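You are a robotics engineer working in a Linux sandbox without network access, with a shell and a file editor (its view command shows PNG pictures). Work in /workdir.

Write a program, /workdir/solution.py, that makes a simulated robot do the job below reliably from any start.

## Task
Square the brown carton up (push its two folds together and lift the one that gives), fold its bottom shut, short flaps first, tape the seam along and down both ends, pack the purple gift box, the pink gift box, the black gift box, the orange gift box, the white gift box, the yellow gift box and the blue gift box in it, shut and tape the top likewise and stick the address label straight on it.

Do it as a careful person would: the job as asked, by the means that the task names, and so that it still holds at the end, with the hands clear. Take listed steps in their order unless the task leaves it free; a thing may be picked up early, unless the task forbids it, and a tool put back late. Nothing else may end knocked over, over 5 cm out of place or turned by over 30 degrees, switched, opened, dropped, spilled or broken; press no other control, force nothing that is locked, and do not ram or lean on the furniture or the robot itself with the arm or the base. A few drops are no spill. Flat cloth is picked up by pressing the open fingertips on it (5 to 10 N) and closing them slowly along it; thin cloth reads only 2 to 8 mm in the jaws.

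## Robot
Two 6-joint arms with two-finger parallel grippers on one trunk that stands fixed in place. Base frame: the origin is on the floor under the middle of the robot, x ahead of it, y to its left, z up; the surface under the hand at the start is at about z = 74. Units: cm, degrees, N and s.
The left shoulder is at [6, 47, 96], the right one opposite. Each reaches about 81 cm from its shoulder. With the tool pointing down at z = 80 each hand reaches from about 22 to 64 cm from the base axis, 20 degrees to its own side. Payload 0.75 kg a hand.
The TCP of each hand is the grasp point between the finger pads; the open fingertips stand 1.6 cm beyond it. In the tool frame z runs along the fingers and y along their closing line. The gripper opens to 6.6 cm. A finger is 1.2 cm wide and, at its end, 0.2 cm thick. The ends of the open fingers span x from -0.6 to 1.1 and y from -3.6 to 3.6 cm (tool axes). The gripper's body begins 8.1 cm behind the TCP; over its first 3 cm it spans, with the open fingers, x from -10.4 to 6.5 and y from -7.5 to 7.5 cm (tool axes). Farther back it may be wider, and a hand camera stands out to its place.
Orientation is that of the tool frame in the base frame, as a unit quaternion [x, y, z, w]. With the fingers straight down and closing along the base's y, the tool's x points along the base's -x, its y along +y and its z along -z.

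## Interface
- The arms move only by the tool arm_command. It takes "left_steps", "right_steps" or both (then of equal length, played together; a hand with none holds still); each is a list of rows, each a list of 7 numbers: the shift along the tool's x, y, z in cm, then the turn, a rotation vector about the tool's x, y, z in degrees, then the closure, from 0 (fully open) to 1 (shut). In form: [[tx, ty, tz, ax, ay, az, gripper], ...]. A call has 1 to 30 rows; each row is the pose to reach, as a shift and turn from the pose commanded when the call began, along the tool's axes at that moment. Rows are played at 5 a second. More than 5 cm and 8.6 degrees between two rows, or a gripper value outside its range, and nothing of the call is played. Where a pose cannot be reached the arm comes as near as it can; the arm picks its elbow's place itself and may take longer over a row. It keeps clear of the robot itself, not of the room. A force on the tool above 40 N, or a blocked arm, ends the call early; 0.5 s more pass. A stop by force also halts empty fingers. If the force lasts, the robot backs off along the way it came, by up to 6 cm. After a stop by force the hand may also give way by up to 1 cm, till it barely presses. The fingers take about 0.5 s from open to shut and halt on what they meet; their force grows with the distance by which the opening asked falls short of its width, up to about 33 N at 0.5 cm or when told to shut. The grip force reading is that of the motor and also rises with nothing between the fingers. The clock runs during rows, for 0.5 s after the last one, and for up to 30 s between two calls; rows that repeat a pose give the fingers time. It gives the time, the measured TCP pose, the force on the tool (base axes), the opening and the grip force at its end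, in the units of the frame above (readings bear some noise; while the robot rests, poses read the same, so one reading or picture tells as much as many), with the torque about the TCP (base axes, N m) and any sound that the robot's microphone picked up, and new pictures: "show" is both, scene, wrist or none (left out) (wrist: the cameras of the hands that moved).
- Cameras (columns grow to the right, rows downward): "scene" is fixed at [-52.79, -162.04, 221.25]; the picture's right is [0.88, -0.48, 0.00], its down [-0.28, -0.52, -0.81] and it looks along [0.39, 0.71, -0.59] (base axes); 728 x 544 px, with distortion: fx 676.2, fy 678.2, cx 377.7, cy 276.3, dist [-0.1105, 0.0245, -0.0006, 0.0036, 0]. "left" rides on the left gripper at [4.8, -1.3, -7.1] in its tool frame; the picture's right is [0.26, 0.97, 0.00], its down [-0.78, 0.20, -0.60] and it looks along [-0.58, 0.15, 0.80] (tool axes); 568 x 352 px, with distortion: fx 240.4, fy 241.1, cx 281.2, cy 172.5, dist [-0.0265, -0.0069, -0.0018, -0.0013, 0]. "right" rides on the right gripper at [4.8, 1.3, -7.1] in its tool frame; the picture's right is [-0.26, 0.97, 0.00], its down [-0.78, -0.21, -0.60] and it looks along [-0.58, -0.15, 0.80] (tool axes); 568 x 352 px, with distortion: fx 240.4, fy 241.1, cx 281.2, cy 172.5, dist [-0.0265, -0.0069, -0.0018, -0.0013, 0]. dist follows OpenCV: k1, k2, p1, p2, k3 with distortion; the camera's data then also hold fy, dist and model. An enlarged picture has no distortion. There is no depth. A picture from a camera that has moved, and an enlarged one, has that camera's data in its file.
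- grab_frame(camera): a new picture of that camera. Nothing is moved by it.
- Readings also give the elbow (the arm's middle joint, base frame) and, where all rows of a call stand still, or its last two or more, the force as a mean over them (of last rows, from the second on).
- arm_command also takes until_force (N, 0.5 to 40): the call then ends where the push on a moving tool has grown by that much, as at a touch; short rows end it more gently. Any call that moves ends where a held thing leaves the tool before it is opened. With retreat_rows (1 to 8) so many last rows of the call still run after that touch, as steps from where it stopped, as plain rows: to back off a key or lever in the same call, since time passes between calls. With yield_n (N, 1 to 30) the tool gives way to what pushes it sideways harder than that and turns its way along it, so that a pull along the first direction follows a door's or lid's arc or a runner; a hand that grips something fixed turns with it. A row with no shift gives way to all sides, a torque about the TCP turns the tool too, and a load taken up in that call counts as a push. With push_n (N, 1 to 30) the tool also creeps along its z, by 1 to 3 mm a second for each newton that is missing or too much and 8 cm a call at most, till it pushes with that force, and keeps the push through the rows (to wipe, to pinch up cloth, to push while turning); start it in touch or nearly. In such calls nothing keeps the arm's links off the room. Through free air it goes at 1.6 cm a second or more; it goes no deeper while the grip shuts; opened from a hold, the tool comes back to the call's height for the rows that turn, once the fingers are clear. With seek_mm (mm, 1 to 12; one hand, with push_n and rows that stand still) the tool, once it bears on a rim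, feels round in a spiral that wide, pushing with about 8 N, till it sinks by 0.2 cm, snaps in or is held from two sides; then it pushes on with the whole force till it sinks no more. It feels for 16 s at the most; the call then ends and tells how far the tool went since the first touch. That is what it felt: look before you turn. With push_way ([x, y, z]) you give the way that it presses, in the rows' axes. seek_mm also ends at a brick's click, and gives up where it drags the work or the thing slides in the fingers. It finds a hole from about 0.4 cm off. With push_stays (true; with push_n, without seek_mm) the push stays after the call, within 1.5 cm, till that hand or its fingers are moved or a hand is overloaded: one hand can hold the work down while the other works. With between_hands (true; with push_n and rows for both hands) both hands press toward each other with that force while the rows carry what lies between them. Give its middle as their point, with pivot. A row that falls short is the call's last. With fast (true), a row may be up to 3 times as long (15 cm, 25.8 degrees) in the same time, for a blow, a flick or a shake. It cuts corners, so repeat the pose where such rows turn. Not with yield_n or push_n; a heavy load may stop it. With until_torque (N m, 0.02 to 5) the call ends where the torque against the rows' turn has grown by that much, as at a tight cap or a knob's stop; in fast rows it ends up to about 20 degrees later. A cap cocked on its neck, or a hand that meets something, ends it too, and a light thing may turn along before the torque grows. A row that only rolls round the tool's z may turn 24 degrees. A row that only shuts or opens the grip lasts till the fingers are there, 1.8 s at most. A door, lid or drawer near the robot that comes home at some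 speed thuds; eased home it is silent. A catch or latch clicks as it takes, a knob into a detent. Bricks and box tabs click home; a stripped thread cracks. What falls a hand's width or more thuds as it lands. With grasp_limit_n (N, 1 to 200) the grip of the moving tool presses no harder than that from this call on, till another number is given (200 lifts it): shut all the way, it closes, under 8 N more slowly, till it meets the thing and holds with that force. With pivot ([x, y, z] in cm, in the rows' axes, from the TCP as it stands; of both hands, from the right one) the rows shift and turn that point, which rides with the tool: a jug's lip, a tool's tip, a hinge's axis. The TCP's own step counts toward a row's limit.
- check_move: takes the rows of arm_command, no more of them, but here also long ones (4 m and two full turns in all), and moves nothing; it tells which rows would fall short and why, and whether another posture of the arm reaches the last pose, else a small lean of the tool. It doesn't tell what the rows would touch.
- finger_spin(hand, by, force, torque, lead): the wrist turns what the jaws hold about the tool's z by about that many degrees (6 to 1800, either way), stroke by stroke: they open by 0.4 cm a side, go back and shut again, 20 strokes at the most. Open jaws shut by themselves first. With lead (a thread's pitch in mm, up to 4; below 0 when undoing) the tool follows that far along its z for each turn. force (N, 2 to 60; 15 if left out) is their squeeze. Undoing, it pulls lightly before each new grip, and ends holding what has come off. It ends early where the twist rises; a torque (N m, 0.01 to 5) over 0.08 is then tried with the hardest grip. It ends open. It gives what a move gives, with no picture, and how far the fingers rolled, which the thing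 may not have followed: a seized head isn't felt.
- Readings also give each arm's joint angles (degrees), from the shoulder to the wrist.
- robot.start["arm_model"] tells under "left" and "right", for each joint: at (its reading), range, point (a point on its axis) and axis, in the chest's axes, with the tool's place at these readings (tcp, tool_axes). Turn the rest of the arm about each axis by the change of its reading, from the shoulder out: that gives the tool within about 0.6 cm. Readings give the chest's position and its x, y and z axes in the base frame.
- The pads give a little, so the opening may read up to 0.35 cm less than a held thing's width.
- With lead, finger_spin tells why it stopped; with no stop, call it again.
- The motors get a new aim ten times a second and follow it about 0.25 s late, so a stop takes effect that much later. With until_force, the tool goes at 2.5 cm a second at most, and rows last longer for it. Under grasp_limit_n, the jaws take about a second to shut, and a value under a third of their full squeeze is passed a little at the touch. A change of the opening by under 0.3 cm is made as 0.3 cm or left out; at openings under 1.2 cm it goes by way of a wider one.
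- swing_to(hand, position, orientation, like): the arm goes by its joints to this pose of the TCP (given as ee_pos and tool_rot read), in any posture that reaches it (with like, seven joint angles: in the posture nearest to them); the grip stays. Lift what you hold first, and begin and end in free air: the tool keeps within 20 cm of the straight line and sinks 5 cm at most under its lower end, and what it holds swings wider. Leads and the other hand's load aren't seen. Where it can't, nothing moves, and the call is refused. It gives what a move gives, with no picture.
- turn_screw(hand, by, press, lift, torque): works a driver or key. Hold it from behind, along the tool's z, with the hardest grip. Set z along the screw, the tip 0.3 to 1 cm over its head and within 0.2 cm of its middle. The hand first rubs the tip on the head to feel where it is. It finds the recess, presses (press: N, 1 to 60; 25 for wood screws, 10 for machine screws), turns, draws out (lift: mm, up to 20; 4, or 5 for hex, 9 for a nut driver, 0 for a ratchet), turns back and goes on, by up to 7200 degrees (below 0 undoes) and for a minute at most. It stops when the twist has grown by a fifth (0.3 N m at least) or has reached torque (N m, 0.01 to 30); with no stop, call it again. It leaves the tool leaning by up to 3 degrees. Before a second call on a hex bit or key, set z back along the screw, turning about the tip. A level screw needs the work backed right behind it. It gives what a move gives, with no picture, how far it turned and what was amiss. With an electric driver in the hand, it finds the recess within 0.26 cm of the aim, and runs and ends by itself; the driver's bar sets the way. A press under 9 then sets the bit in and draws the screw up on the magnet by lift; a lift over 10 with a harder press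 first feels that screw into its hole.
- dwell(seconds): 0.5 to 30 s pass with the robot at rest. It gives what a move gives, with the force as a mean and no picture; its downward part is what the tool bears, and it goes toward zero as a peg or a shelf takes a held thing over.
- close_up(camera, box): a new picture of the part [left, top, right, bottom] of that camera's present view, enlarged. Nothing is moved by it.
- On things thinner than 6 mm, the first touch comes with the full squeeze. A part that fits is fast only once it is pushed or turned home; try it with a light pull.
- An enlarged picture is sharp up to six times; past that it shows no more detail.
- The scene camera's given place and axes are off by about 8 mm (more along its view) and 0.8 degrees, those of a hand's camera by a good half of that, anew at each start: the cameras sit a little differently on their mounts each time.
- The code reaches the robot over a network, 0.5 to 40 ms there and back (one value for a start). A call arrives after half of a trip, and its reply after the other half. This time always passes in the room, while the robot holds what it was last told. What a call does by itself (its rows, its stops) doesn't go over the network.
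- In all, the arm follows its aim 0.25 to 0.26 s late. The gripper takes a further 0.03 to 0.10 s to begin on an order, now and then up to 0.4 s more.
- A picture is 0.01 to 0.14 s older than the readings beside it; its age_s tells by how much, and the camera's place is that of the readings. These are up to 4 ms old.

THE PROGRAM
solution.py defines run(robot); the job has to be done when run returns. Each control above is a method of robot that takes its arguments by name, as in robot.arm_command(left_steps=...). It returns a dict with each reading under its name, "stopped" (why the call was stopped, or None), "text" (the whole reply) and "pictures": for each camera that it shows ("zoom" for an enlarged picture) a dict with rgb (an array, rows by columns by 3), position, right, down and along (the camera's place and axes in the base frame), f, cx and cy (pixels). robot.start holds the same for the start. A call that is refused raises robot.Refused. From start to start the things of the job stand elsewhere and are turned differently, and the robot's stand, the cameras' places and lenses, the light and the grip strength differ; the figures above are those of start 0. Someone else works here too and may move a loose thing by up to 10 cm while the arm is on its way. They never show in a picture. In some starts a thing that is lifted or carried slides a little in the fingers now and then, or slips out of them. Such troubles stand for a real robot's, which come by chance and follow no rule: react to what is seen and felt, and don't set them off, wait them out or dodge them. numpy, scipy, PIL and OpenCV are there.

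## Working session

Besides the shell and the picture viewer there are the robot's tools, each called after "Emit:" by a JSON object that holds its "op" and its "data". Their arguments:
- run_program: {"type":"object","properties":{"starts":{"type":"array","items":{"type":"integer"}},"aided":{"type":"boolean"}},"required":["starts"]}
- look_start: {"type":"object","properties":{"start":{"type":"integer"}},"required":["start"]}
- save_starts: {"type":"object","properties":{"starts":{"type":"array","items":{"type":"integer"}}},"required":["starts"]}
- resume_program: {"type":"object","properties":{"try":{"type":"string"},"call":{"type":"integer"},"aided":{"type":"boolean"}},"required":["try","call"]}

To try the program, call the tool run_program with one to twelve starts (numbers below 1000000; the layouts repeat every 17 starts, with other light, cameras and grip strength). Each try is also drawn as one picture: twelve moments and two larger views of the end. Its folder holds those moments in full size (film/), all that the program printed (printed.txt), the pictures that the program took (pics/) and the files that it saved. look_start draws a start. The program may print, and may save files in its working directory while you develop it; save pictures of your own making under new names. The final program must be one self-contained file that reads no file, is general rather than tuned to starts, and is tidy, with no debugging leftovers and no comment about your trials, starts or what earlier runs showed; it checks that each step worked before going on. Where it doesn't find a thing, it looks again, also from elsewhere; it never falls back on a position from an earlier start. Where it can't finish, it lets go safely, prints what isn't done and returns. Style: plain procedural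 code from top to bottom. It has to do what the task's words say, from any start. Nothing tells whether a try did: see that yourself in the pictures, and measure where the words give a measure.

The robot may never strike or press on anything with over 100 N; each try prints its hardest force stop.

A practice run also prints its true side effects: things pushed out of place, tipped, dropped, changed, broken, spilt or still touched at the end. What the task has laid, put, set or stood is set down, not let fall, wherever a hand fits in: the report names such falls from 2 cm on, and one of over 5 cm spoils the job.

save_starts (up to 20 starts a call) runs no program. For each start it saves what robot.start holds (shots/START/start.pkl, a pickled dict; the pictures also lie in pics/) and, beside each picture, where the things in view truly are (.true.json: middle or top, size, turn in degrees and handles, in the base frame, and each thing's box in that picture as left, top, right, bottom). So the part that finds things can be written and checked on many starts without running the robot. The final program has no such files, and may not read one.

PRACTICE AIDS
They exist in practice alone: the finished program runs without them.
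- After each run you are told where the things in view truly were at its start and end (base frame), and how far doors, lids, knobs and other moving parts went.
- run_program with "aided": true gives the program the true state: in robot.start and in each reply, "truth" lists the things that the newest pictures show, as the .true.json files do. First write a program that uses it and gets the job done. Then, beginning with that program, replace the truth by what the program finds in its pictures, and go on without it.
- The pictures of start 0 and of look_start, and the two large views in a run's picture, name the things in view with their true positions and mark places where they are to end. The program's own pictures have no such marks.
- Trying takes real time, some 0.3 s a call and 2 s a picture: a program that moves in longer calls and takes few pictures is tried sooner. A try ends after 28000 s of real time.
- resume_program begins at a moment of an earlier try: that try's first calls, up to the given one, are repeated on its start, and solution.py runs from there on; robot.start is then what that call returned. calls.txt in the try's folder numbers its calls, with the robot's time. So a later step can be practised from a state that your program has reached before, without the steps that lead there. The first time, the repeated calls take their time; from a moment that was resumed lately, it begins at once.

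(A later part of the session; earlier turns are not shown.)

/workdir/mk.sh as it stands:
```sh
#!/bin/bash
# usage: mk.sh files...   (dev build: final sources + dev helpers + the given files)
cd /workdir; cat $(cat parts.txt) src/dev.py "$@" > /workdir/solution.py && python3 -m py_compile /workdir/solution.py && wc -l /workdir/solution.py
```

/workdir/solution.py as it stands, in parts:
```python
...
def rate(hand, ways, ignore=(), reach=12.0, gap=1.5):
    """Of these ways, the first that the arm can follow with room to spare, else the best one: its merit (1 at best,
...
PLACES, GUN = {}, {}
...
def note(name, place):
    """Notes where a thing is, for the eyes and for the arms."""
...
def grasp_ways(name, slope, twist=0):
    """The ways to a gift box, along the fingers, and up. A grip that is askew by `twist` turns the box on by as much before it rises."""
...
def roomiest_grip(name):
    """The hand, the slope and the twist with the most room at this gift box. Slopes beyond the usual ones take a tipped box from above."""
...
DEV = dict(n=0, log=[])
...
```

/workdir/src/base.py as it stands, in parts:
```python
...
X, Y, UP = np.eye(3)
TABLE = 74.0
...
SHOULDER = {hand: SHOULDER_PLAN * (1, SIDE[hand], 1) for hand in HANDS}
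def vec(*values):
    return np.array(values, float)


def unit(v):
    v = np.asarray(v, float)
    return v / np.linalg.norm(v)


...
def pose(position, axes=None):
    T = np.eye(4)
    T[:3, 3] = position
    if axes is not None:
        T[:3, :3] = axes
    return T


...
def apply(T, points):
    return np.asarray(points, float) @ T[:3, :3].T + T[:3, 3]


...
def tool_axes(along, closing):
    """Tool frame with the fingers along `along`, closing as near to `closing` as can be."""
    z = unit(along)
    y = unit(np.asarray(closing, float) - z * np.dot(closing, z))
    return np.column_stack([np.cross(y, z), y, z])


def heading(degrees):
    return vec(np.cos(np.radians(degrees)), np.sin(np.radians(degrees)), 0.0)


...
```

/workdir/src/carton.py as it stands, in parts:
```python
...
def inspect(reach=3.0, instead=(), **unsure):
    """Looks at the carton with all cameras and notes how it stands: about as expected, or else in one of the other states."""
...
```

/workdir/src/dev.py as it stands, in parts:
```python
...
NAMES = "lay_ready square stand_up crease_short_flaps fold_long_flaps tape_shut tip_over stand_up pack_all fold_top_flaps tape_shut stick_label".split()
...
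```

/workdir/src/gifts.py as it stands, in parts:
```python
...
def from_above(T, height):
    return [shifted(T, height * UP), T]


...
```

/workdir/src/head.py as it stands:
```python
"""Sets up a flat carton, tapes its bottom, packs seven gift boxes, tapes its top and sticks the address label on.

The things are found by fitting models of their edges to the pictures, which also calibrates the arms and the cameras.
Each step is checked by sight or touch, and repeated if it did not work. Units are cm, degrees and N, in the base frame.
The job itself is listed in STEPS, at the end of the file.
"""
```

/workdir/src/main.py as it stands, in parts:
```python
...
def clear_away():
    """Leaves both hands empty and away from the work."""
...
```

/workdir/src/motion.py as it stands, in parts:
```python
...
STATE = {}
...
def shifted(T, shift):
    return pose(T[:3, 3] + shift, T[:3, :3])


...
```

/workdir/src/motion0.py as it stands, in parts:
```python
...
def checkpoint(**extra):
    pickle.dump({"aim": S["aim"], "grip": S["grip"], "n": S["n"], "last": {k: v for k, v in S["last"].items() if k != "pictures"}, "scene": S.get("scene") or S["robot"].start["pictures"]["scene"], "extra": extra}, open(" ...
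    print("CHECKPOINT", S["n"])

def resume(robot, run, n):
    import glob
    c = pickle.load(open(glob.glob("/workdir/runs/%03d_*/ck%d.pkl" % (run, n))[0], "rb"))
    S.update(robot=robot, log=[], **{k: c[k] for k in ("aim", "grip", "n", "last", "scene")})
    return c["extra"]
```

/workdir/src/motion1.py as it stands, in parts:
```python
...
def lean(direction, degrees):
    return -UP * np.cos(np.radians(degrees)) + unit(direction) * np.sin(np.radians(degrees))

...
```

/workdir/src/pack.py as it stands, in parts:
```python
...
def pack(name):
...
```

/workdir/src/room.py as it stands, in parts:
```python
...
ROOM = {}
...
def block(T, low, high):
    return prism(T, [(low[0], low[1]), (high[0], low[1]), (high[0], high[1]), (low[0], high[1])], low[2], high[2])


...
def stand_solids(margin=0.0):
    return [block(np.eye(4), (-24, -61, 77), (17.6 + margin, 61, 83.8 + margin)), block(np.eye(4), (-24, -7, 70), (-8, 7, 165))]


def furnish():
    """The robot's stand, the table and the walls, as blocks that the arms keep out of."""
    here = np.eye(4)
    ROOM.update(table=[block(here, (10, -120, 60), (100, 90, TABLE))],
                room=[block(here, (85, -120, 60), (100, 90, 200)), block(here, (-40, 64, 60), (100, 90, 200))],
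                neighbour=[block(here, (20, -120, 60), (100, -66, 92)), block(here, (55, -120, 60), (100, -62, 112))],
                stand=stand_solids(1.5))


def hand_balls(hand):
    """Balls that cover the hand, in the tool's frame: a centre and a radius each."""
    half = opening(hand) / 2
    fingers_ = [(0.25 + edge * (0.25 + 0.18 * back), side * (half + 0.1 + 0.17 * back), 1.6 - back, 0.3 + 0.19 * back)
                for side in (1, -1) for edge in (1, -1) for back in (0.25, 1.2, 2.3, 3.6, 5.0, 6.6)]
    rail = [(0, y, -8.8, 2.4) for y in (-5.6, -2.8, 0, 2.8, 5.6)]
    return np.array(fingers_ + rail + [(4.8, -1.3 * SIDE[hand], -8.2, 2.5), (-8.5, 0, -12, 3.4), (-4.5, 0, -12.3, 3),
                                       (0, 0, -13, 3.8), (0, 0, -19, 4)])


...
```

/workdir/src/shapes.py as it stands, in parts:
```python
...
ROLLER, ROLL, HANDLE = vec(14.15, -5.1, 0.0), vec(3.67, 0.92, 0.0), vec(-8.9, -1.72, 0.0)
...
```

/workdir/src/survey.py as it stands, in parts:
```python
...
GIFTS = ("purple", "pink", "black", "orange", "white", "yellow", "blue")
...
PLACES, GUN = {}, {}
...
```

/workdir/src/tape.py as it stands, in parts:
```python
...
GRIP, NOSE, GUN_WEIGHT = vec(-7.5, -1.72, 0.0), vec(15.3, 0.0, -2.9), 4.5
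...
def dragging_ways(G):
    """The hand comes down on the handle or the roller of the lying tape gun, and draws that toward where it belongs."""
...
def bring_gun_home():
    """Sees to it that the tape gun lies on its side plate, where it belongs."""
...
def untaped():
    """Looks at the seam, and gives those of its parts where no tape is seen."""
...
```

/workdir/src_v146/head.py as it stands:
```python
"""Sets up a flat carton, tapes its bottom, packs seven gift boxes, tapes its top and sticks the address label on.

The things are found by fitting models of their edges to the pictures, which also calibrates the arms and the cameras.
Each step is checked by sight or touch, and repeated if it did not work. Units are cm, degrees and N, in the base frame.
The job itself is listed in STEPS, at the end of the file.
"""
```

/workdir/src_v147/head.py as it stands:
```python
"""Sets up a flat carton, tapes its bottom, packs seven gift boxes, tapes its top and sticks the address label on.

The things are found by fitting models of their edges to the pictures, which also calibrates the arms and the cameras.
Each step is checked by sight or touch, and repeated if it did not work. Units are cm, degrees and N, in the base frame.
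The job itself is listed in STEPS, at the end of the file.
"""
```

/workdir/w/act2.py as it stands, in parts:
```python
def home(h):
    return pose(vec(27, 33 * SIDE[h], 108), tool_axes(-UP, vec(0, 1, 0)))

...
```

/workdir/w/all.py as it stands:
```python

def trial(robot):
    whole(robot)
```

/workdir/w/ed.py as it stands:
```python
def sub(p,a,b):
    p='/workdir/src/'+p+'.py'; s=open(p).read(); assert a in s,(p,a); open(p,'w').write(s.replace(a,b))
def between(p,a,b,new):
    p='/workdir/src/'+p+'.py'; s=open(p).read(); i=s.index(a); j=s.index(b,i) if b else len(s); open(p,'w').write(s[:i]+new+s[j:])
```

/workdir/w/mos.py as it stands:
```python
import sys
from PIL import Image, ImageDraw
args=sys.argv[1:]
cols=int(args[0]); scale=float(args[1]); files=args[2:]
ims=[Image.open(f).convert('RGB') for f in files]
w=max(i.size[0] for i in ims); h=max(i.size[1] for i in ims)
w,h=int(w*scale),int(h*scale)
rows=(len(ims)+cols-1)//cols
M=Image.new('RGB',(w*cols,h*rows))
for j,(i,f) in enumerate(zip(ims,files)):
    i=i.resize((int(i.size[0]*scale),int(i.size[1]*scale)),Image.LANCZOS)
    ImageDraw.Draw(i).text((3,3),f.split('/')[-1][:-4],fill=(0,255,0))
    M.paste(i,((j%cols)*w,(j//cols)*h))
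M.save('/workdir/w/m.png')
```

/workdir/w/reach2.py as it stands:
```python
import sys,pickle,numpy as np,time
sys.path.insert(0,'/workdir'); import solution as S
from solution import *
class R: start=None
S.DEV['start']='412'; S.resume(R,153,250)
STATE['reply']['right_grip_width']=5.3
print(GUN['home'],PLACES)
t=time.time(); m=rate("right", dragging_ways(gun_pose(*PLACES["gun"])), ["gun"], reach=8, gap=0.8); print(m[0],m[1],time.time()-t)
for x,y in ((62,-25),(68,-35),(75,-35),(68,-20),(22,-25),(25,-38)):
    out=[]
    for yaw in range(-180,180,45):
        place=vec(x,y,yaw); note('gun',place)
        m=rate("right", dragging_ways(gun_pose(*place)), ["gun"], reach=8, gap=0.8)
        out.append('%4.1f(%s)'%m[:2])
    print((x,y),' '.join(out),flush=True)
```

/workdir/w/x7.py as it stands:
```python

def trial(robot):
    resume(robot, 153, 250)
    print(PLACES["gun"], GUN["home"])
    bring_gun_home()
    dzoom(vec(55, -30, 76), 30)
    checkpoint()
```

```bash
cd /workdir; cat runs/160_start412/printed.txt | sed 's/ *$//'; ls runs/160_start412/*.png | tr '\n' ' '; python3 w/mos.py 4 0.55 runs/160_start412/z2*.png runs/160_start412/r2*.png
```

```text
[ 70.46 -20.3  -96.2   -2.98 176.37  -0.35] [ 50.52 -37.58   2.29]
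fallen [ 68.7 -36.6 -70.2  -3.1 178.7  -0.1] 0.70/0.18 0.70/0.17 0.41/0.18 0.40/0.16
TROUBLE 270 the tape gun is out of reach ['bring_gun_home', 'lift_gun', 'drag_gun']
CHECKPOINT 270

runs/160_start412/film.png runs/160_start412/l264.png runs/160_start412/r259.png runs/160_start412/r262.png runs/160_start412/r267.png runs/160_start412/s271.png runs/160_start412/z260.png runs/160_start412/z269.png 
```

View /workdir/w/m.png

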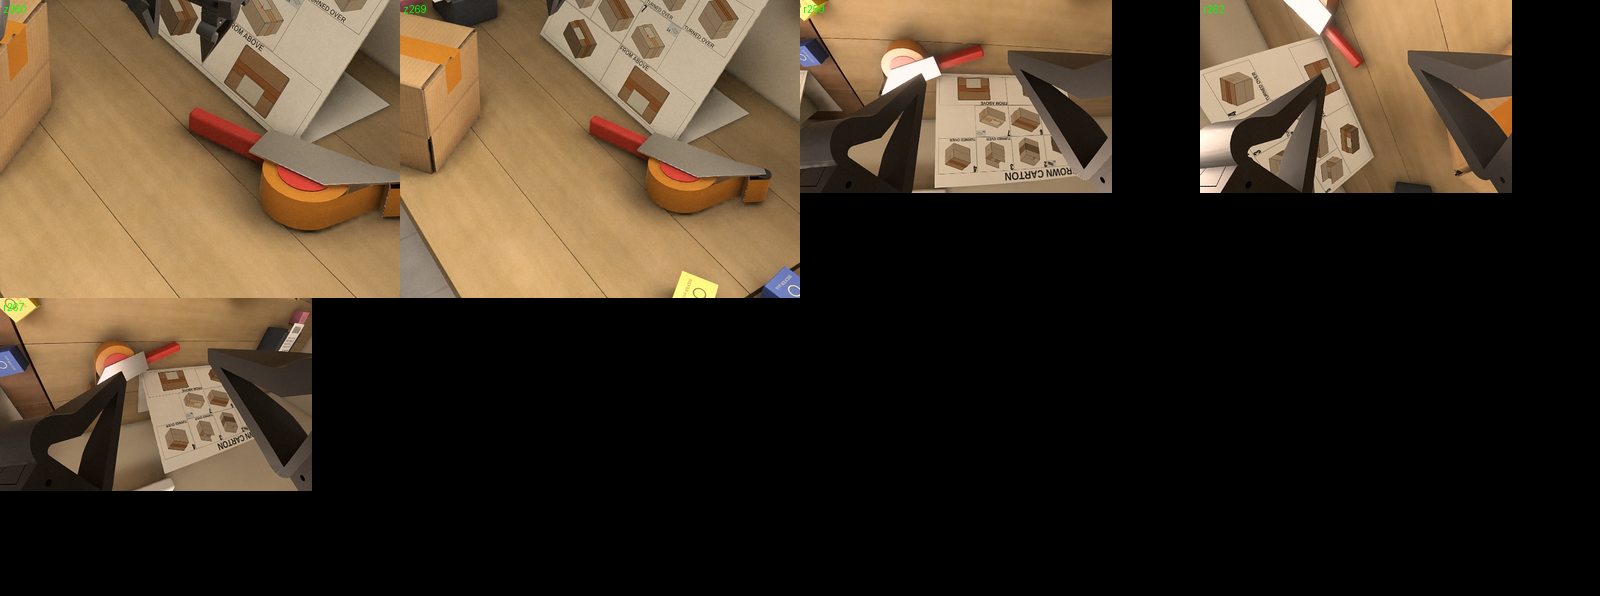

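```bash
cd /workdir && grep -n "^def lean" -A4 src/*.py; python3 - <<'EOF'
import sys; sys.path.insert(0,'/workdir/w')
from ed import *
between('tape','def dragging_ways','def drag_gun','''def dragging_ways(G):
    """The hand comes down on the handle or the roller of the lying tape gun, and draws that toward the gun's home."""
    holds = [(point, side * G[:3, 1]) for point in (GRIP, HANDLE - 3 * X) for side in (1, -1)]
    holds += [(ROLLER, heading(bearing)) for bearing in range(0, 360, 30)]
    outward, ways = unit((G[:3, 3] - SHOULDER["right"]) * (1, 1, 0)), []
    for slope, (point, across) in [(slope, hold) for slope in (90, 72, 55, 110, 40) for hold in holds]:
        T = pose(apply(G, point) + 0.6 * UP, tool_axes(lean(outward, slope), across))
        back = vec(*(GUN["home"][:2] - T[:2, 3]), 0)
        drawn = shifted(T, 0.3 * UP + unit(back) * min(np.linalg.norm(back), 20))
        ways.append(from_above(T, 8) + [drawn, shifted(drawn, 8 * UP)])
    return ways


''')
EOF
./mk.sh w/all.py w/x7.py; sed -i 's/place=vec(x,y,yaw); note/place=vec(x,y,yaw+20); note/' w/reach2.py; python3 w/reach2.py
```

```text
src/motion.py:83:def lean(direction, degrees):
src/motion.py-84-    return -UP * np.cos(np.radians(degrees)) + unit(direction) * np.sin(np.radians(degrees))
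src/motion.py-85-
src/motion.py-86-
src/motion.py-87-def posture(hand, T, near):
--
src/motion1.py:195:def lean(direction, degrees):
src/motion1.py-196-    return -UP * np.cos(np.radians(degrees)) + unit(direction) * np.sin(np.radians(degrees))
src/motion1.py-197-
src/motion1.py-198-TIP = vec(0.25, 0, 1.6)
src/motion1.py-199-
2840 /workdir/solution.py
[ 50.52 -37.58   2.29] {'easel': array([ 74.22, -11.86,   0.04]), 'feeder': array([ 63.68,  26.22, -89.68]), 'purple': array([34.25, 19.21, 80.59]), 'pink': array([53.56, 35.25,  3.7 ]), 'white': array([ 41.96, -54.23,  75.48]), 'yellow': array([ 56.04, -57.43,  32.18]), 'blue': array([ 68.74, -55.3 ,  67.06]), 'orange': array([35.88, 32.04, 63.22]), 'black': array([41.85, 41.93, 82.27]), 'gun': array([ 70.46, -20.3 , -96.2 ,  -2.98, 176.37,  -0.35])}
0.9734884872008576 39 0.2174515724182129
(62, -25)  1.0(39)  1.0(32)  1.0(39)  1.0(32)  1.0(32)  1.0(32)  1.0(39)  0.7(67)
(68, -35)  1.0(38)  1.0(32)  0.3(74)  1.0(32)  1.0(32)  0.7(32)  1.0(38)  1.0(38)
(75, -35)  1.0(38)  1.0(38)  0.2(35)  1.0(32)  1.0(32)  0.7(34) -0.2(35)  1.0(38)
(68, -20)  1.0(39)  1.0(39)  1.0(39)  1.0(65)  1.0(32)  1.0(32)  0.4(65) -1.1(17)
(22, -25)  1.0(35) -5.0(65) -5.8(70)  1.0(40)  1.0(40) -0.5(78) -2.5(67)  0.3(67)
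(25, -38)  1.0(65) -2.8(67) -6.0(70)  1.0(71)  1.0(39)  1.0(71) -0.1(67)  0.8(67)
```

Emit:
{"op": "resume_program", "data": {"try": "153_start412", "call": 250, "aided": false}}

```text
start 412: the program ran to its end; ended at 498 s after 75 calls; force stops 0; side effects: none; picture: runs/161_start412/film.png
truly, at the start (base frame, cm): purple gift box middle [34.4, 19.1, 75.9], turned -100.0 degrees; brown carton inside top [45.2, 2.5, 82.8], turned -90.0 degrees; pink gift box middle [53.7, 35.1, 75.9], turned -176.0 degrees; black gift box middle [50.8, 21.8, 75.9], turned -122.0 degrees; orange gift box middle [42.2, 23.1, 75.9], turned -117.0 degrees; white gift box middle [42.0, -54.1, 75.9], turned 75.0 degrees; yellow gift box middle [56.1, -57.3, 75.9], turned -148.0 degrees; blue gift box middle [68.8, -55.2, 75.9], turned 67.0 degrees; address label middle [61.2, 26.0, 81.5], turned -90.0 degrees; brown carton back bottom flap middle [40.3, -14.5, 75.2], turned to 0.0 degrees (shut 90.0, open 0.0); brown carton right bottom flap middle [40.7, -18.0, 74.5], turned to -0.0 degrees (shut 90.0, open 0.0); brown carton back wall middle [49.7, -14.5, 75.2], turned to 178.0 degrees (shut 90.0, open 0.0); brown carton left bottom flap middle [40.7, 6.0, 74.9], turned to 0.0 degrees (shut 90.0, open 0.0); brown carton right wall middle [49.7, -18.0, 74.5], turned to 2.0 degrees (shut 90.0, open 0.0); brown carton front bottom flap middle [40.3, 2.5, 74.2], turned to 0.0 degrees (shut 90.0, open 0.0); brown carton left wall middle [49.7, 6.0, 74.9], turned to 2.0 degrees (shut 90.0, open 0.0)
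truly, at the end (base frame, cm): brown carton middle [29.0, -7.1, 87.6], turned -53.0 degrees; purple gift box middle [34.4, 19.1, 75.9], turned -100.0 degrees; brown carton inside top [36.0, -1.9, 92.1], turned -53.0 degrees; pink gift box middle [53.7, 35.1, 75.9], turned -176.0 degrees; black gift box middle [41.9, 41.9, 75.9], turned 172.0 degrees; orange gift box middle [35.9, 31.9, 75.9], turned 153.0 degrees; white gift box middle [42.0, -54.1, 75.9], turned 75.0 degrees; yellow gift box middle [56.1, -57.3, 75.9], turned -148.0 degrees; blue gift box middle [67.5, -63.4, 75.9], turned -171.0 degrees; address label middle [61.2, 26.0, 81.5], turned -90.0 degrees; red tape gun middle [49.9, -37.8, 76.9], turned 1.0 degrees; brown carton left wall middle [28.9, 7.6, 87.6], turned to 87.7 degrees (shut 90.0, open 0.0); brown carton left bottom flap middle [31.3, 4.1, 91.4], turned to 102.1 degrees (shut 90.0, open 0.0); brown carton back bottom flap middle [39.9, 0.2, 92.7], turned to 90.3 degrees (shut 90.0, open 0.0); brown carton back wall middle [43.3, 2.8, 87.6], turned to 92.3 degrees (shut 90.0, open 0.0); brown carton right wall middle [43.5, -11.9, 87.6], turned to 87.7 degrees (shut 90.0, open 0.0)
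truly, parts that move: brown carton back bottom flap turns from 90 (shut) to 0 (open) degrees: 0 at the start, 0 to 90.3 on the way, 90.3 at the end; brown carton right bottom flap turns from 90 (shut) to 0 (open) degrees: -0 at the start, -0 to 102.2 on the way, 102.2 at the end; brown carton back wall turns from 90 (shut) to 0 (open) degrees: 178 at the start, 92.3 to 178 on the way, 92.3 at the end; brown carton left bottom flap turns from 90 (shut) to 0 (open) degrees: 0 at the start, 0 to 102.1 on the way, 102.1 at the end; brown carton right wall turns from 90 (shut) to 0 (open) degrees: 2 at the start, 2 to 87.7 on the way, 87.7 at the end; brown carton front bottom flap turns from 90 (shut) to 0 (open) degrees: 0 at the start, 0 to 90.5 on the way, 90.5 at the end; brown carton left wall turns from 90 (shut) to 0 (open) degrees: 2 at the start, 2 to 87.7 on the way, 87.7 at the end; brown carton left top flap turns from 90 (shut) to 0 (open) degrees: -0 at the start, -0 to -0 on the way, -0 at the end
```

```bash
cd /workdir && cat runs/161_start412/printed.txt | sed 's/ *$//'; python3 - <<'EOF'
import sys; sys.path.insert(0,'/workdir/w')
from ed import *
sub('tape',"for slope in (90, 72, 55, 110, 40) for hold","for slope in (0, 18, 35, -20, 50) for hold")
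EOF
cat > w/x7.py <<'EOF'

def trial(robot):
    resume(robot, 153, 250)
    bring_gun_home()
    print(untaped())
    for k, step in list(enumerate(NAMES))[6:]:
        globals()[step]()
        print("==", k, step, "t=%d" % STATE["reply"]["time_s"], end=" "); checkpoint(step=k + 1)
    clear_away(); print("ALL DONE")
EOF
./mk.sh w/all.py w/x7.py; python3 w/reach2.py | tail -7
```

```text
[ 70.46 -20.3  -96.2   -2.98 176.37  -0.35] [ 50.52 -37.58   2.29]
fallen [ 71.5 -34.4 -65.2  -3.9 179.   -0.1] 0.82/0.15 0.82/0.15 0.82/0.12 0.39/0.14
fallen [ 69.8 -34.9 -36.7  -3.  178.5  -0.1] 0.70/0.21 0.69/0.21 0.69/0.20 0.69/0.20
fallen [ 59.8 -38.2  -7.9  -3.1 177.3  -0.3] 0.55/0.24 0.55/0.24 0.55/0.23 0.54/0.23
gun [90.1  0.7  1.2 -0.1  0.4] 0.5 0.24
gun [79.7 -0.3  1.2 -0.3 -0.3] 0.2 0.89
gun [79.7 -0.3  1.2 -0.3 -0.3] 0.2 0.9
CHECKPOINT 325

2842 /workdir/solution.py
0.9768059972399469 71 0.11375904083251953
(62, -25)  1.0(4)  1.0(4)  1.0(4)  1.0(0)  1.0(0)  1.0(0)  1.0(16)  1.0(4)
(68, -35)  1.0(4)  1.0(4)  1.0(16)  1.0(0)  1.0(0)  1.0(2)  1.0(70)  1.0(4)
(75, -35)  1.0(4)  1.0(4)  0.8(40)  1.0(16)  0.9(2)  1.0(33) -0.4(71)  1.0(20)
(68, -20)  1.0(4)  1.0(4)  1.0(20)  1.0(16)  1.0(2)  1.0(16)  0.5(33)  0.6(21)
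(22, -25)  1.0(67) -1.8(0)  1.0(61)  1.0(4)  1.0(4) -0.5(72)  1.0(2)  1.0(0)
(25, -38)  1.0(1)  1.0(2)  1.0(14)  1.0(4)  1.0(4)  1.0(4)  1.0(0)  1.0(0)
```

Emit:
{"op": "resume_program", "data": {"try": "153_start412", "call": 250, "aided": false}}

```text
start 412: the program ran to its end; ended at 800 s after 289 calls; force stops 0; side effects: none; picture: runs/162_start412/film.png
truly, at the start (base frame, cm): purple gift box middle [34.4, 19.1, 75.9], turned -100.0 degrees; brown carton inside top [45.2, 2.5, 82.8], turned -90.0 degrees; pink gift box middle [53.7, 35.1, 75.9], turned -176.0 degrees; black gift box middle [50.8, 21.8, 75.9], turned -122.0 degrees; orange gift box middle [42.2, 23.1, 75.9], turned -117.0 degrees; white gift box middle [42.0, -54.1, 75.9], turned 75.0 degrees; yellow gift box middle [56.1, -57.3, 75.9], turned -148.0 degrees; blue gift box middle [68.8, -55.2, 75.9], turned 67.0 degrees; address label middle [61.2, 26.0, 81.5], turned -90.0 degrees; brown carton back bottom flap middle [40.3, -14.5, 75.2], turned to 0.0 degrees (shut 90.0, open 0.0); brown carton right bottom flap middle [40.7, -18.0, 74.5], turned to -0.0 degrees (shut 90.0, open 0.0); brown carton back wall middle [49.7, -14.5, 75.2], turned to 178.0 degrees (shut 90.0, open 0.0); brown carton left bottom flap middle [40.7, 6.0, 74.9], turned to 0.0 degrees (shut 90.0, open 0.0); brown carton right wall middle [49.7, -18.0, 74.5], turned to 2.0 degrees (shut 90.0, open 0.0); brown carton front bottom flap middle [40.3, 2.5, 74.2], turned to 0.0 degrees (shut 90.0, open 0.0); brown carton left wall middle [49.7, 6.0, 74.9], turned to 2.0 degrees (shut 90.0, open 0.0)
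truly, at the end (base frame, cm): brown carton middle [43.2, 2.3, 79.2], turned -49.0 degrees; purple gift box middle [36.4, 3.3, 76.6], turned 40.0 degrees; brown carton inside top [36.6, -3.4, 74.8], turned -49.0 degrees; pink gift box middle [30.7, -1.5, 76.6], turned 46.0 degrees; black gift box middle [40.4, -3.0, 76.8], turned 131.0 degrees; orange gift box middle [35.6, -6.8, 76.7], turned -50.0 degrees; white gift box middle [35.9, 3.3, 80.4], turned -47.0 degrees; yellow gift box middle [30.6, -1.4, 80.4], turned 40.0 degrees; blue gift box middle [67.5, -63.7, 75.9], turned -171.0 degrees; address label middle [61.2, 26.0, 81.5], turned -90.0 degrees; red spring middle [41.7, -67.0, 75.0], turned -90.0 degrees; tall bronze bearing middle [51.2, -67.0, 75.3], turned -90.0 degrees; red tape gun middle [50.4, -37.8, 76.9], turned 4.0 degrees; brown carton left top flap middle [28.9, 5.6, 88.2], turned to -0.0 degrees (shut 90.0, open 0.0); red spring middle [41.7, -72.2, 75.0], turned -20.0 degrees; brown carton front top flap middle [45.5, 4.2, 87.4], turned to -44.0 degrees (shut 90.0, open 0.0)
truly, parts that move: brown carton back bottom flap turns from 90 (shut) to 0 (open) degrees: 0 at the start, 0 to 90.3 on the way, 90.2 at the end; brown carton right bottom flap turns from 90 (shut) to 0 (open) degrees: -0 at the start, -0 to 102.2 on the way, 93.1 at the end; brown carton back wall turns from 90 (shut) to 0 (open) degrees: 178 at the start, 92.3 to 178 on the way, 92.3 at the end; brown carton left bottom flap turns from 90 (shut) to 0 (open) degrees: 0 at the start, 0 to 102.1 on the way, 90 at the end; brown carton right wall turns from 90 (shut) to 0 (open) degrees: 2 at the start, 2 to 87.7 on the way, 87.7 at the end; brown carton front bottom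 flap turns from 90 (shut) to 0 (open) degrees: 0 at the start, 0 to 90.5 on the way, 90.3 at the end; brown carton left wall turns from 90 (shut) to 0 (open) degrees: 2 at the start, 2 to 87.7 on the way, 87.7 at the end; brown carton left top flap turns from 90 (shut) to 0 (open) degrees: -0 at the start, -0 to -0 on the way, -0 at the end
```

```bash
cd /workdir && cat runs/162_start412/printed.txt | sed 's/ *$//' | cut -c1-170; sed -n 72,260p src/gifts.py
```

```text
fallen [ 71.8 -34.3 -65.8  -4.1 179.6  -0.1] 0.65/0.13 0.46/0.14 0.38/0.14 0.38/0.14
fallen [ 72.9 -33.7 -74.8  -2.8 178.4  -0.3] 0.67/0.18 0.67/0.18 0.67/0.18 0.66/0.18
fallen [ 58.5 -45.6 -76.   -3.4 178.1  -0.2] 0.68/0.24 0.69/0.23 0.25/0.19 0.20/0.20
gun [91.   0.1  0.9  0.7 -0. ] 0.3 0.74
gun [91.   0.1  0.9  0.7 -0. ] 0.3 0.76
inspect [ 36.1  -1.9 -52.9   2.   86.8  86.3 106.2 106.5] [np.float64(0.46)]
inspect [ 36.1  -2.  -52.4   1.5  88.6  90.2 106.1 106.1] [np.float64(0.46), np.float64(0.68)]
tape {'left': True, 'corner': True, 'right': True, 'top': np.True_}
[]
inspect [ 41.2  -3.2 -90.4  -0.8  -0.9   1.9   1.5  -0.8] [np.float64(0.7), np.float64(0.16)]
== 6 tip_over t=532 CHECKPOINT 353
inspect [ 37.   -3.5 -49.7  -2.5   1.2   0.4  -0.4  -1. ] [np.float64(0.74), np.float64(0.18)]
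== 7 stand_up t=559 CHECKPOINT 368
inspect [ 36.8  -3.6 -49.4  -2.9 -45.3 -41.7  -0.2  -1.4] [np.float64(0.79)]
glance [ 37.   -3.1 -49.3  -2.5 -45.2 -42.5  -1.6  -1.2] 0.76
packed purple 0.76
glance [ 37.   -3.2 -49.5  -2.6 -45.5 -42.5  -0.2  -1.1] 0.7
packed pink 0.8
glance [ 36.9  -3.3 -49.5  -3.1 -42.8 -42.9   0.9  -1.6] 0.73
packed black 0.52
glance [ 37.   -3.2 -49.2  -2.7 -45.1 -41.1  -0.9  -1.3] 0.77
packed orange 0.73
glance [ 37.   -3.2 -49.3  -2.5 -45.4 -41.9   1.   -2.7] 0.73
packed white 0.76
glance [ 36.7  -3.5 -49.4  -2.8 -43.4 -40.4  -0.2  -1.6] 0.7
packed yellow 0.87
TROUBLE 529 the right hand cannot get there ['pack_all', 'pack', 'move_aside', 'take_gift', 'close_on', 'set_out', 'choose']
CHECKPOINT 529


def gift_grip(slope, quarter, twist=0.0):
    """The tool's pose on a gift box, in the box's frame; the hand leans by `slope` to the side of its camera."""
    return put((0.25, 0, 0.8), (0, 0, GIFT[2] - 1.2), rot_z(90 * quarter + twist) @ rot_y(180 + slope))


def from_above(T, height):
    return [shifted(T, height * UP), T]


def grasp_ways(name, slope, twist=0):
    """The ways to a gift box, along the fingers, and up. A grip that is askew by `twist` turns the box on by as much before it rises."""
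    x, y, yaw, *lie = PLACES[name]
    ways, depth = [], 8.0 * in_carton((x, y))
    for quarter, turned in [(quarter, turned) for quarter in range(4) for turned in (0, 180)[:1 + any(lie[:1])]]:
        T, last = (gift_pose(x, y, yaw + turned + more, *lie) @ gift_grip(slope, quarter, twist) for more in (0, twist))
        ways.append([shifted(T, UP - (6 + depth) * T[:3, 2]), shifted(T, 0.5 * UP - 2.5 * T[:3, 2]),
                     T, last, shifted(last, 7 * UP - depth * T[:3, 2])])
    return ways


def held_gift(hand, expected):
    """The pose of the gift box in the tool's frame, as the hand's camera shows it; None if the hand holds none."""
    if not 3.2 < opening(hand) < 5.6:
        return None
    T, view = at(hand), look(hand)
    held = lambda x: pose((x[0], 0, x[1])) @ expected @ pose((0, 0, 0), turn(expected[1, :3], x[2]))
    numbers, _, share = fit_edges([view], lambda x: gift_at(T @ held(x)), (0, 0, 0), (0.6, 0.5, 6), (20, 12, 7, 4, 3))
    return held(numbers) if share > 0.25 else expected


def close_on(hand, name, slope, twist=0):
    """Shuts the hand on a gift box, and gives its way; None if the box lies otherwise than thought or is in the fingers' way."""
    fingers(hand, 0.0)
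    set_out(hand, grasp_ways(name, slope, twist), [name], gap=0.8)
    if not still_there(hand, name, [look(hand)]):
        return None
    askew = lambda way: np.linalg.norm(rotvec(goal(hand)[:3, :3].T @ way[0][:3, :3]))
    way = min(grasp_ways(name, slope, twist), key=askew)
    if askew(way) > 20:
        return None
    if move(**{hand: way[:3]}, cm=1.5) and lag(hand)[2] < 0.9:
        fingers(hand, 1.0, 5, grasp_limit_n=GIFT_SQUEEZE)
        return way
    move(**{hand: way[0]})
    find_again(hand, name, [], fallen=True)
    return None


def take_gift(hand, name, slope):
    """Picks the gift box up, and gives its pose in the tool's frame; None if it does not sit squarely in the fingers."""
    way = close_on(hand, name, slope)
    if way is None:
        return None
    if 3.2 < opening(hand) < 5.15:
        move(**{hand: way[4]})
        K = held_gift(hand, inv(gift_grip(slope, 0)))
        if K is not None:
            STATE[hand]["held"] = np.array([(*apply(K, (x, y, z)), 1.2) for x in (-1.5, 1.5) for y in (-1.5, 1.5) for z in (1.1, 2.7)])
            STATE[hand]["gift"] = name, K
            del PLACES[name], ROOM[name]
            return K
    let_go(hand, 0.0)
    find_again(hand, name, [], fallen=True)
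    return None


def turn_gift(hand, name, slope, twist):
    """Turns a gift box where it stands with a grip that is askew, which is too weak to carry it by."""
    way = close_on(hand, name, slope, twist)
    if way is not None:
        move(**{hand: shifted(way[3], 0.2 * UP)}, degrees=3)
        let_go(hand, 0.0)
        PLACES[name] = PLACES[name] + twist * (np.arange(len(PLACES[name])) == 2)
        find_again(hand, name, [look(hand)])


def let_go(hand, closure, rise=8.0):
    fingers(hand, closure)
    STATE[hand].update(held=np.zeros((0, 4)), load=None, gift=None)
    move(**{hand: shifted(goal(hand), rise * UP)}, cm=2.0)


def ways_down(hand, B):
    return [from_above(shifted(B, UP), 6)]


def setting_ways(hand, K, B, approach):
    """The tool's ways to set a gift box down at B, whichever side comes first; `approach` gives the box's, to 1 cm above."""
    return [[P @ pose((0, 0, 0), rot_z(90 * quarter)) @ inv(K) for P in way] for way in approach(hand, B) for quarter in range(4)]


def set_gift(hand, name, K, B, approach):
    """Sets the held gift box down at this pose. Tells if it stayed in the hand till then; if not, it is looked for."""
    merit, _, way, q = rate(hand, setting_ways(hand, K, B, approach), reach=8, gap=0.8)
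    if merit < -1.2:
        raise Trouble("the %s hand cannot set the %s down" % (hand, title(name)))
    STATE[hand]["halted"] = B
    travel(hand, q)
    seen = held_gift(hand, K)
    if seen is not None:
        way = [T @ K @ inv(seen) for T in way]
        if move(**{hand: way}, cm=1.5):
            T = shifted(way[-1], -lag(hand).clip(-0.5, 0.5) * (1, 1, 0))
            move(**{hand: shifted(T, -1.35 * UP)}, cm=0.6)
    kept = opening(hand) > 3.2
    let_go(hand, 0.1, 3.5)
    move(**{hand: [T for T in way[::-1] if T[2, 3] > goal(hand)[2, 3]]})
    if not kept:
        print("LOST", name)
        PLACES[name] = vec(*STATE[hand]["halted"][:2, 3], 0)
        find_again(hand, name, [], fallen=True)
    return kept


def free_spots(hand, name, busy):
    """Places on the table that are free and handy for this hand, the nearest first."""
    spots = PLAN[::8, ::8].reshape(-1, 3) + TABLE * UP
    room = ruler(blocks_but((name, "table")) + busy)(np.column_stack([spots + 6 * UP, np.full(len(spots), 3.0)])).min(0)
    out = np.linalg.norm((spots - SHOULDER[hand])[:, :2], axis=1)
    good = (room > 4.5) & (spots[:, 0] > STATE["edge"] + 5) & (out > 26) & (out < 56) & (np.abs(spots[:, 1]) < 53)
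    cost = np.linalg.norm(spots[:, :2] - PLACES[name][:2], axis=1) + 3 * np.maximum(out - 46, 0) - 3 * np.minimum(room, 7)
    return spots[good][np.argsort(cost[good])]


def hand_for(name):
    return HANDS[int(PLACES[name][1] < -0.8)]


def roomiest_grip(name):
    """The hand, the slope and the twist with the most room at this gift box. Slopes beyond the usual ones take a tipped box from above."""
    def merit(grip):
        hand, slope, twist = grip
        room = rate(hand, grasp_ways(name, slope, twist), (name, other(hand)), gap=0.8)[0]
        return min(room, 0.6 if slope in SLOPES else 0.2) - abs(slope) / 500

    hands, tipped = HANDS if in_carton(PLACES[name]) else [hand_for(name)], any(PLACES[name][3:4])
    for hand in hands:
        fingers(hand, 0.0)
    square_ = max(((hand, slope, 0) for hand in hands for slope in SLOPES + (75, 90, 105, -75, -90, -105) * tipped), key=merit)
    if tipped or merit(square_) > -0.1:
        return square_
    return max([square_] + [(hand, slope, twist) for hand in hands for slope in SLOPES for twist in (12, -12, 20, -20)], key=merit)


def move_aside(name, busy):
    """Puts a gift box upright on a free and handy place, off these blocks. One that lies on its side where the hand
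    has no room to lean is first brought out as it lies."""
    for attempt in range(7):
        hand, slope, twist = roomiest_grip(name)
        if rate(hand, grasp_ways(name, slope, twist), [name], gap=0.8)[0] < 0.5:
            stand_aside(other(hand), vec(*PLACES[name][:2], TABLE)[None])
        if twist:
            turn_gift(hand, name, slope, twist)
            continue
        lies = [(0,)] if slope in SLOPES else [(-45, 1), (-135, 1)]
        places = [vec(*spot_[:2], bearing_of(spot_ - SHOULDER[hand]) + yaw, *tipped)
                  for spot_ in free_spots(hand, name, busy)[:40] for yaw, *tipped in lies]
        grips = [gift_pose(*place) @ gift_grip(slope if slope in SLOPES else min(SLOPES), quarter)
                 for place in places for quarter in range(4)]
        room, number = rate(hand, [from_above(T, 7) for T in grips], [name])[:2]
        if room < 0:
            raise Trouble("there is no room for the %s" % title(name))
        K = take_gift(hand, name, slope)
        if K is not None and set_gift(hand, name, K, gift_pose(*places[number // 4]), ways_down):
            note(name, places[number // 4])
            find_again(hand, name, [look(hand)])
            if len(PLACES[name]) == 3:
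                return
    raise Trouble("could not move the %s" % title(name))
```

View /workdir/runs/162_start412/film.png

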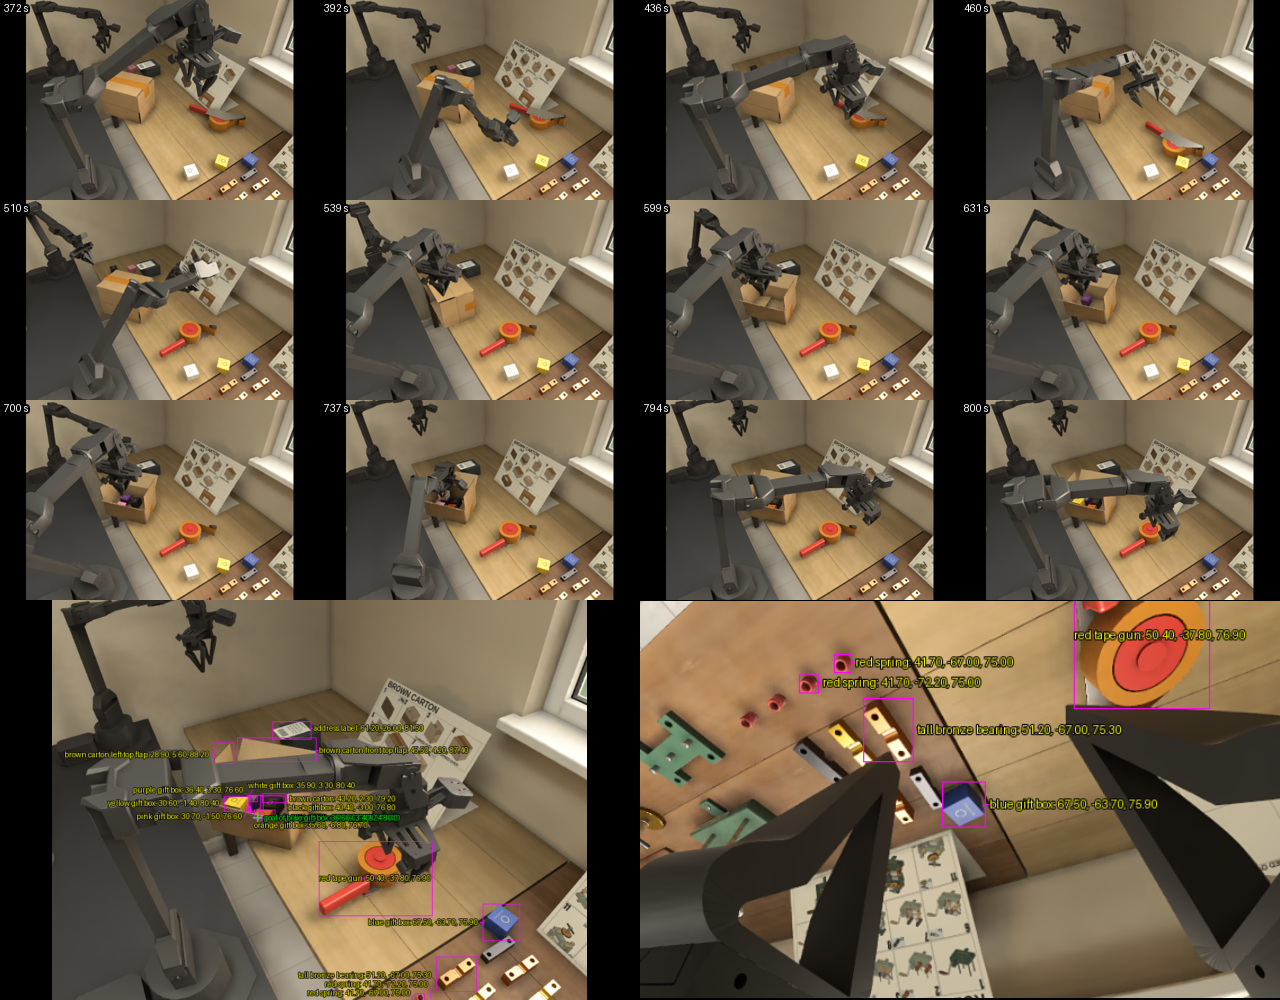

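```bash
cd /workdir && cat src/pack.py | sed -n 1,140p; grep -n "^SLOPES" src/*.py; cat > w/reach3.py <<'EOF'
import sys,pickle,numpy as np,time
sys.path.insert(0,'/workdir'); import solution as S
from solution import *
class R: start=None
S.DEV['start']='412'; S.resume(R,162,529)
STATE['reply']['right_grip_width']=6.6; S.fingers=lambda *a,**k: None
print(PLACES, STATE['edge'])
for y in (-55,-57,-59,-61,-64):
  for x in (40,55,68):
    out=[]
    for yaw in range(0,90,15):
        note('blue',vec(x,y,yaw)); h,s,t=roomiest_grip('blue')
        out.append('%5.1f(%3d,%3d)'%(rate(h,grasp_ways('blue',s,t),('blue','left'),gap=0.8)[0],s,t))
    print((x,y),' '.join(out),flush=True)
EOF
python3 w/reach3.py
```

```text
# ---------------------------------------------------------------- packing

# Places in the carton, and the layer. They leave room for the right short flap to swing down.
BERTHS = ((-4.6, 3.2, 0), (-4.6, -3.2, 0), (2.0, 3.2, 0), (2.0, -3.2, 0), (-5.5, 3.2, 1), (-5.5, -3.2, 1), (-0.2, 0.0, 1))
FLOOR = 3 * BOARD - HALF[2]


def splay_ways(flap):
    """A shut hand bends a long flap outward from inside."""
    ways = []
    for slope, slant, flip in [(slope, slant, flip) for slope in (8, 14) for slant in (0, 0.2, 0.35) for flip in (1, -1)]:
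        axes = tool_axes(lean(inward(flap), slope) + slant * inward("lefthand"), flip * inward("lefthand"))
        way = [put(TIP, place, axes) for place in on_flap(flap, np.linspace(22, -85, 12), 6.5, -3.0, -1)]
        ways.append([shifted(way[0], 5 * UP)] + way + [shifted(way[-1], 13 * UP)])
    return ways


def splay_long_flaps():
    """Bends both long flaps outward at once, to make room for the hands."""
    for hand in HANDS:
        fingers(hand, 1.0)
    left, right = set_out_both(dict(left=splay_ways("far"), right=splay_ways("near")), ("walls", "near", "far"), gap=0.8)
    move(left[1:-1], right[1:-1], cm=1.0)
    call("dwell", seconds=4)
    move(left[-1], right[-1])
    expect(near=-42, far=-42)
    inspect(near=(-70, 10), far=(-70, 10))


def ways_in(hand, B):
    """A gift box's ways from over the open carton to B. It leans toward the shoulder, and slides to the left at the last."""
    C = carton_now()
    axis, beside = np.cross(UP, SHOULDER[hand] - C[:3, 3]), B[:3, 3] + 1.5 * C[:3, 0]
    places = [C[:3, 3] + 14.5 * UP, vec(*(0.6 * beside + 0.4 * C[:3, 3])[:2], C[2, 3] + 6), beside + 4.8 * UP, beside + UP, B[:3, 3] + UP]
    return [[pose(place + 0.05 * tilt * UP, turn(axis, tilt) @ B[:3, :3])
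             for place, tilt in zip(places, (last + more, last + more / 3, last + more / 5, last, last))]
            for last in (0, 4, 8, 12) for more in (10, 22)]


def berth_pose(name):
    x, y, layer = BERTHS[GIFTS.index(name)]
    return carton_now() @ pose((x, y, FLOOR + layer * GIFT[2]))


def packing_grip(name):
    """The hand and the slope that suit both the gift box's place and its berth best, after their merit."""
    hand = hand_for(name)
    fingers(hand, 0.2)
    stand_aside(other(hand), carton_now()[None, :3, 3])
    setting = lambda slope: rate(hand, setting_ways(hand, inv(gift_grip(slope, 0)), berth_pose(name), ways_in), reach=8, gap=0.8)[0]
    merits = [(min(rate(hand, grasp_ways(name, slope), [name], gap=0.8)[0], 0.5) + min(setting(slope), 0.3) - abs(slope) / 300, hand, slope)
              for slope in SLOPES[:5]]
    return max(merits)


def lies_in(hand, name):
    """Notes how the carton has shifted, and tells if the gift box shows in its berth; if not, it is looked for on the table."""
    for bearing, tilt in ((0, 5), (60, 20), (-60, 20)):
        views = glance(peek(hand, berth_pose(name)[:3, 3], bearing, tilt, distance=34))
        B = berth_pose(name)
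        model = lambda x: gift_at(shifted(B, x[:3]) @ pose((0, 0, 0), rot_z(x[3])))
        share = max(fit_edges(views, model, (*shift, 0), (1, 1, 0.5, 8), (12, 8, 5, 3), others=blocks_but([name]))[2]
                    for shift in disc(1.5, 1.5))
        print("packed", name, round(share, 2))
        if share > 0.35:
            ROOM.update({gift: gift_at(berth_pose(gift)) for gift in GIFTS if gift not in PLACES})
            return True
    PLACES[name] = vec(*B[:2, 3], 0)
    find_again(hand, name, [], fallen=True)
    return False


def pack(name):
    for attempt in range(7):
        merit, hand, slope = packing_grip(name) if len(PLACES[name]) == 3 else (-1, None, None)
        if merit < 0:
            move_aside(name, [])
            merit, hand, slope = packing_grip(name)
        K = take_gift(hand, name, slope)
        if K is not None and set_gift(hand, name, K, berth_pose(name), ways_in) and lies_in(hand, name):
            return
    raise Trouble("could not pack the %s" % title(name))


def pack_all():
    splay_long_flaps()
    for name in GIFTS:
        pack(name)
    for name in GIFTS:
        del ROOM[name]
    inspect()
src/gifts.py:6:SLOPES = (0, -15, 15, -30, 30, -42, 42, -52)
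{'easel': array([ 74.22, -11.86,   0.04]), 'feeder': array([ 63.68,  26.22, -89.68]), 'blue': array([ 67.35, -63.67,   8.85]), 'gun': array([ 50.41, -37.8 ,   3.9 ])} 18.5
(40, -55)   1.0(  0,  0)   1.0(  0,  0)   1.0(  0,  0)   1.0(  0,  0)   1.0(  0,  0)   1.0(  0,  0)
(55, -55)   1.0( 15,  0)   1.0( 15,  0)   1.0(-15,  0)   1.0(  0,  0)   1.0(  0,  0)   1.0(  0,  0)
(68, -55)   1.0(-30,-20)   0.2( 30,  0)   0.9(-30,  0)   0.7( 15,  0)   0.8(-15,  0)   0.6( 30,  0)
(40, -57)   1.0(  0,  0)   1.0(  0,  0)   1.0(  0,  0)   1.0(  0,  0)   1.0(  0,  0)   1.0(  0,  0)
(55, -57)   0.9( 15,  0)   1.0( 30,  0)   0.7(-30,  0)   1.0(-30,  0)   1.0( 15,  0)   1.0( 15,  0)
(68, -57)   0.5(-42, 20)   0.2( 30,  0)   0.7(-30,  0)   0.9(-30,  0)   1.0(-42,  0)   0.8(-30,-20)
(40, -59)   1.0( 15,  0)   1.0( 15,  0)   1.0(-15,  0)   1.0(  0,  0)   1.0(  0,  0)   1.0( 15,  0)
(55, -59)   1.0( 30,  0)   1.0( 30,  0)   0.8( 30,  0)   1.0(-42,  0)   1.0(-42,  0)   1.0( 30,  0)
(68, -59)   0.0(-42, 12)   0.2(-42,  0)   0.5(-42,  0)   0.3(-42,-12)  -0.0(-42,-20)  -0.7(-52,-20)
(40, -61)   1.0( 30,  0)   1.0( 30,  0)   0.7(-30,  0)   0.9(-30,  0)   1.0( 15,  0)   1.0( 15,  0)
(55, -61)   0.1( 42,  0)   1.0( 42,  0)   1.0( 42,  0)   1.0( 42,  0)   0.8( 42,  0)   0.7( 42,-12)
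(68, -61)  -1.6( 42, 12)  -1.0( 42,  0)  -2.0( 42,  0)  -2.2(-42,-12)  -2.5(-42,-20)  -3.2(-52,-20)
(40, -64)   0.8(-42,  0)   0.2( 42,  0)   0.6( 42,-20)  -0.4( 30, 20)   0.6( 42, 20)   0.3( 30,  0)
(55, -64)  -2.1( 30, 20)  -1.6( 30, 12)  -1.4( 30,  0)  -1.5( 42,  0)  -1.6( 42,-12)  -1.9(-52,-20)
(68, -64)  -5.4( 42, 12)  -4.8( 42,  0)  -5.7(-42,  0)  -5.9(-42,-12)  -6.3(-42,-20)  -6.9(-52,-20)
```

```bash
cd /workdir && python3 - <<'EOF'
import sys; sys.path.insert(0,'/workdir/w')
from ed import *
between('room','def furnish():','def hand_balls','''def fence_off_neighbour(edge=-62.0):
    ROOM["neighbour"] = [block(np.eye(4), (20, -120, 60), (100, edge - 4, 92)), block(np.eye(4), (55, -120, 60), (100, edge, 112))]


def furnish():
    """The robot's stand, the table, the walls and the next workplace, as blocks that the arms keep out of."""
    here = np.eye(4)
    ROOM.update(table=[block(here, (10, -120, 60), (100, 90, TABLE))], stand=stand_solids(1.5),
                room=[block(here, (85, -120, 60), (100, 90, 200)), block(here, (-40, 64, 60), (100, 90, 200))])
    fence_off_neighbour()


''')
sub('gifts','''    for attempt in range(7):
        hand, slope, twist = roomiest_grip(name)
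''','''    for attempt in range(7):
        fence_off_neighbour(np.clip(PLACES[name][1] - 5, -72, -62))
        hand, slope, twist = roomiest_grip(name)
''')
EOF
grep -n "neighbour" src/{base,motion,room,vision,shapes,survey,gifts,carton,setup,flaps,tape,pack,label,main}.py | cut -c1-170
cat > w/x7.py <<'EOF'

def trial(robot):
    resume(robot, 162, 529)
    pack("blue")
    for name in GIFTS: del ROOM[name]
    inspect()
    for k, step in list(enumerate(NAMES))[9:]:
        globals()[step]()
        print("==", k, step, "t=%d" % STATE["reply"]["time_s"], end=" "); checkpoint(step=k + 1)
    clear_away(); print("ALL DONE")
EOF
./mk.sh w/all.py w/x7.py
```

```text
src/room.py:28:def fence_off_neighbour(edge=-62.0):
src/room.py:29:    ROOM["neighbour"] = [block(np.eye(4), (20, -120, 60), (100, edge - 4, 92)), block(np.eye(4), (55, -120, 60), (100, edge, 112))]
src/room.py:37:    fence_off_neighbour()
src/gifts.py:221:        fence_off_neighbour(np.clip(PLACES[name][1] - 5, -72, -62))
2847 /workdir/solution.py
```

```bash
cd /workdir && python3 w/fin.py && wc -l solution.py && cp solution.py final_cand.py && grep -n "print(" solution.py
```

```text
unused top: [] twice: set()
unused in ways_down {'hand'}
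UNKNOWN in end_shows_tape {'grey_closing'}
2680 lines; longest 140 ; over 150: 0
2680 solution.py
2667:                print("While clearing the %s hand: %s" % (hand, trouble))
2678:            print("Stopped: %s. Not done: %s." % (trouble, "; ".join(words for words, _ in STEPS[done:])))
```

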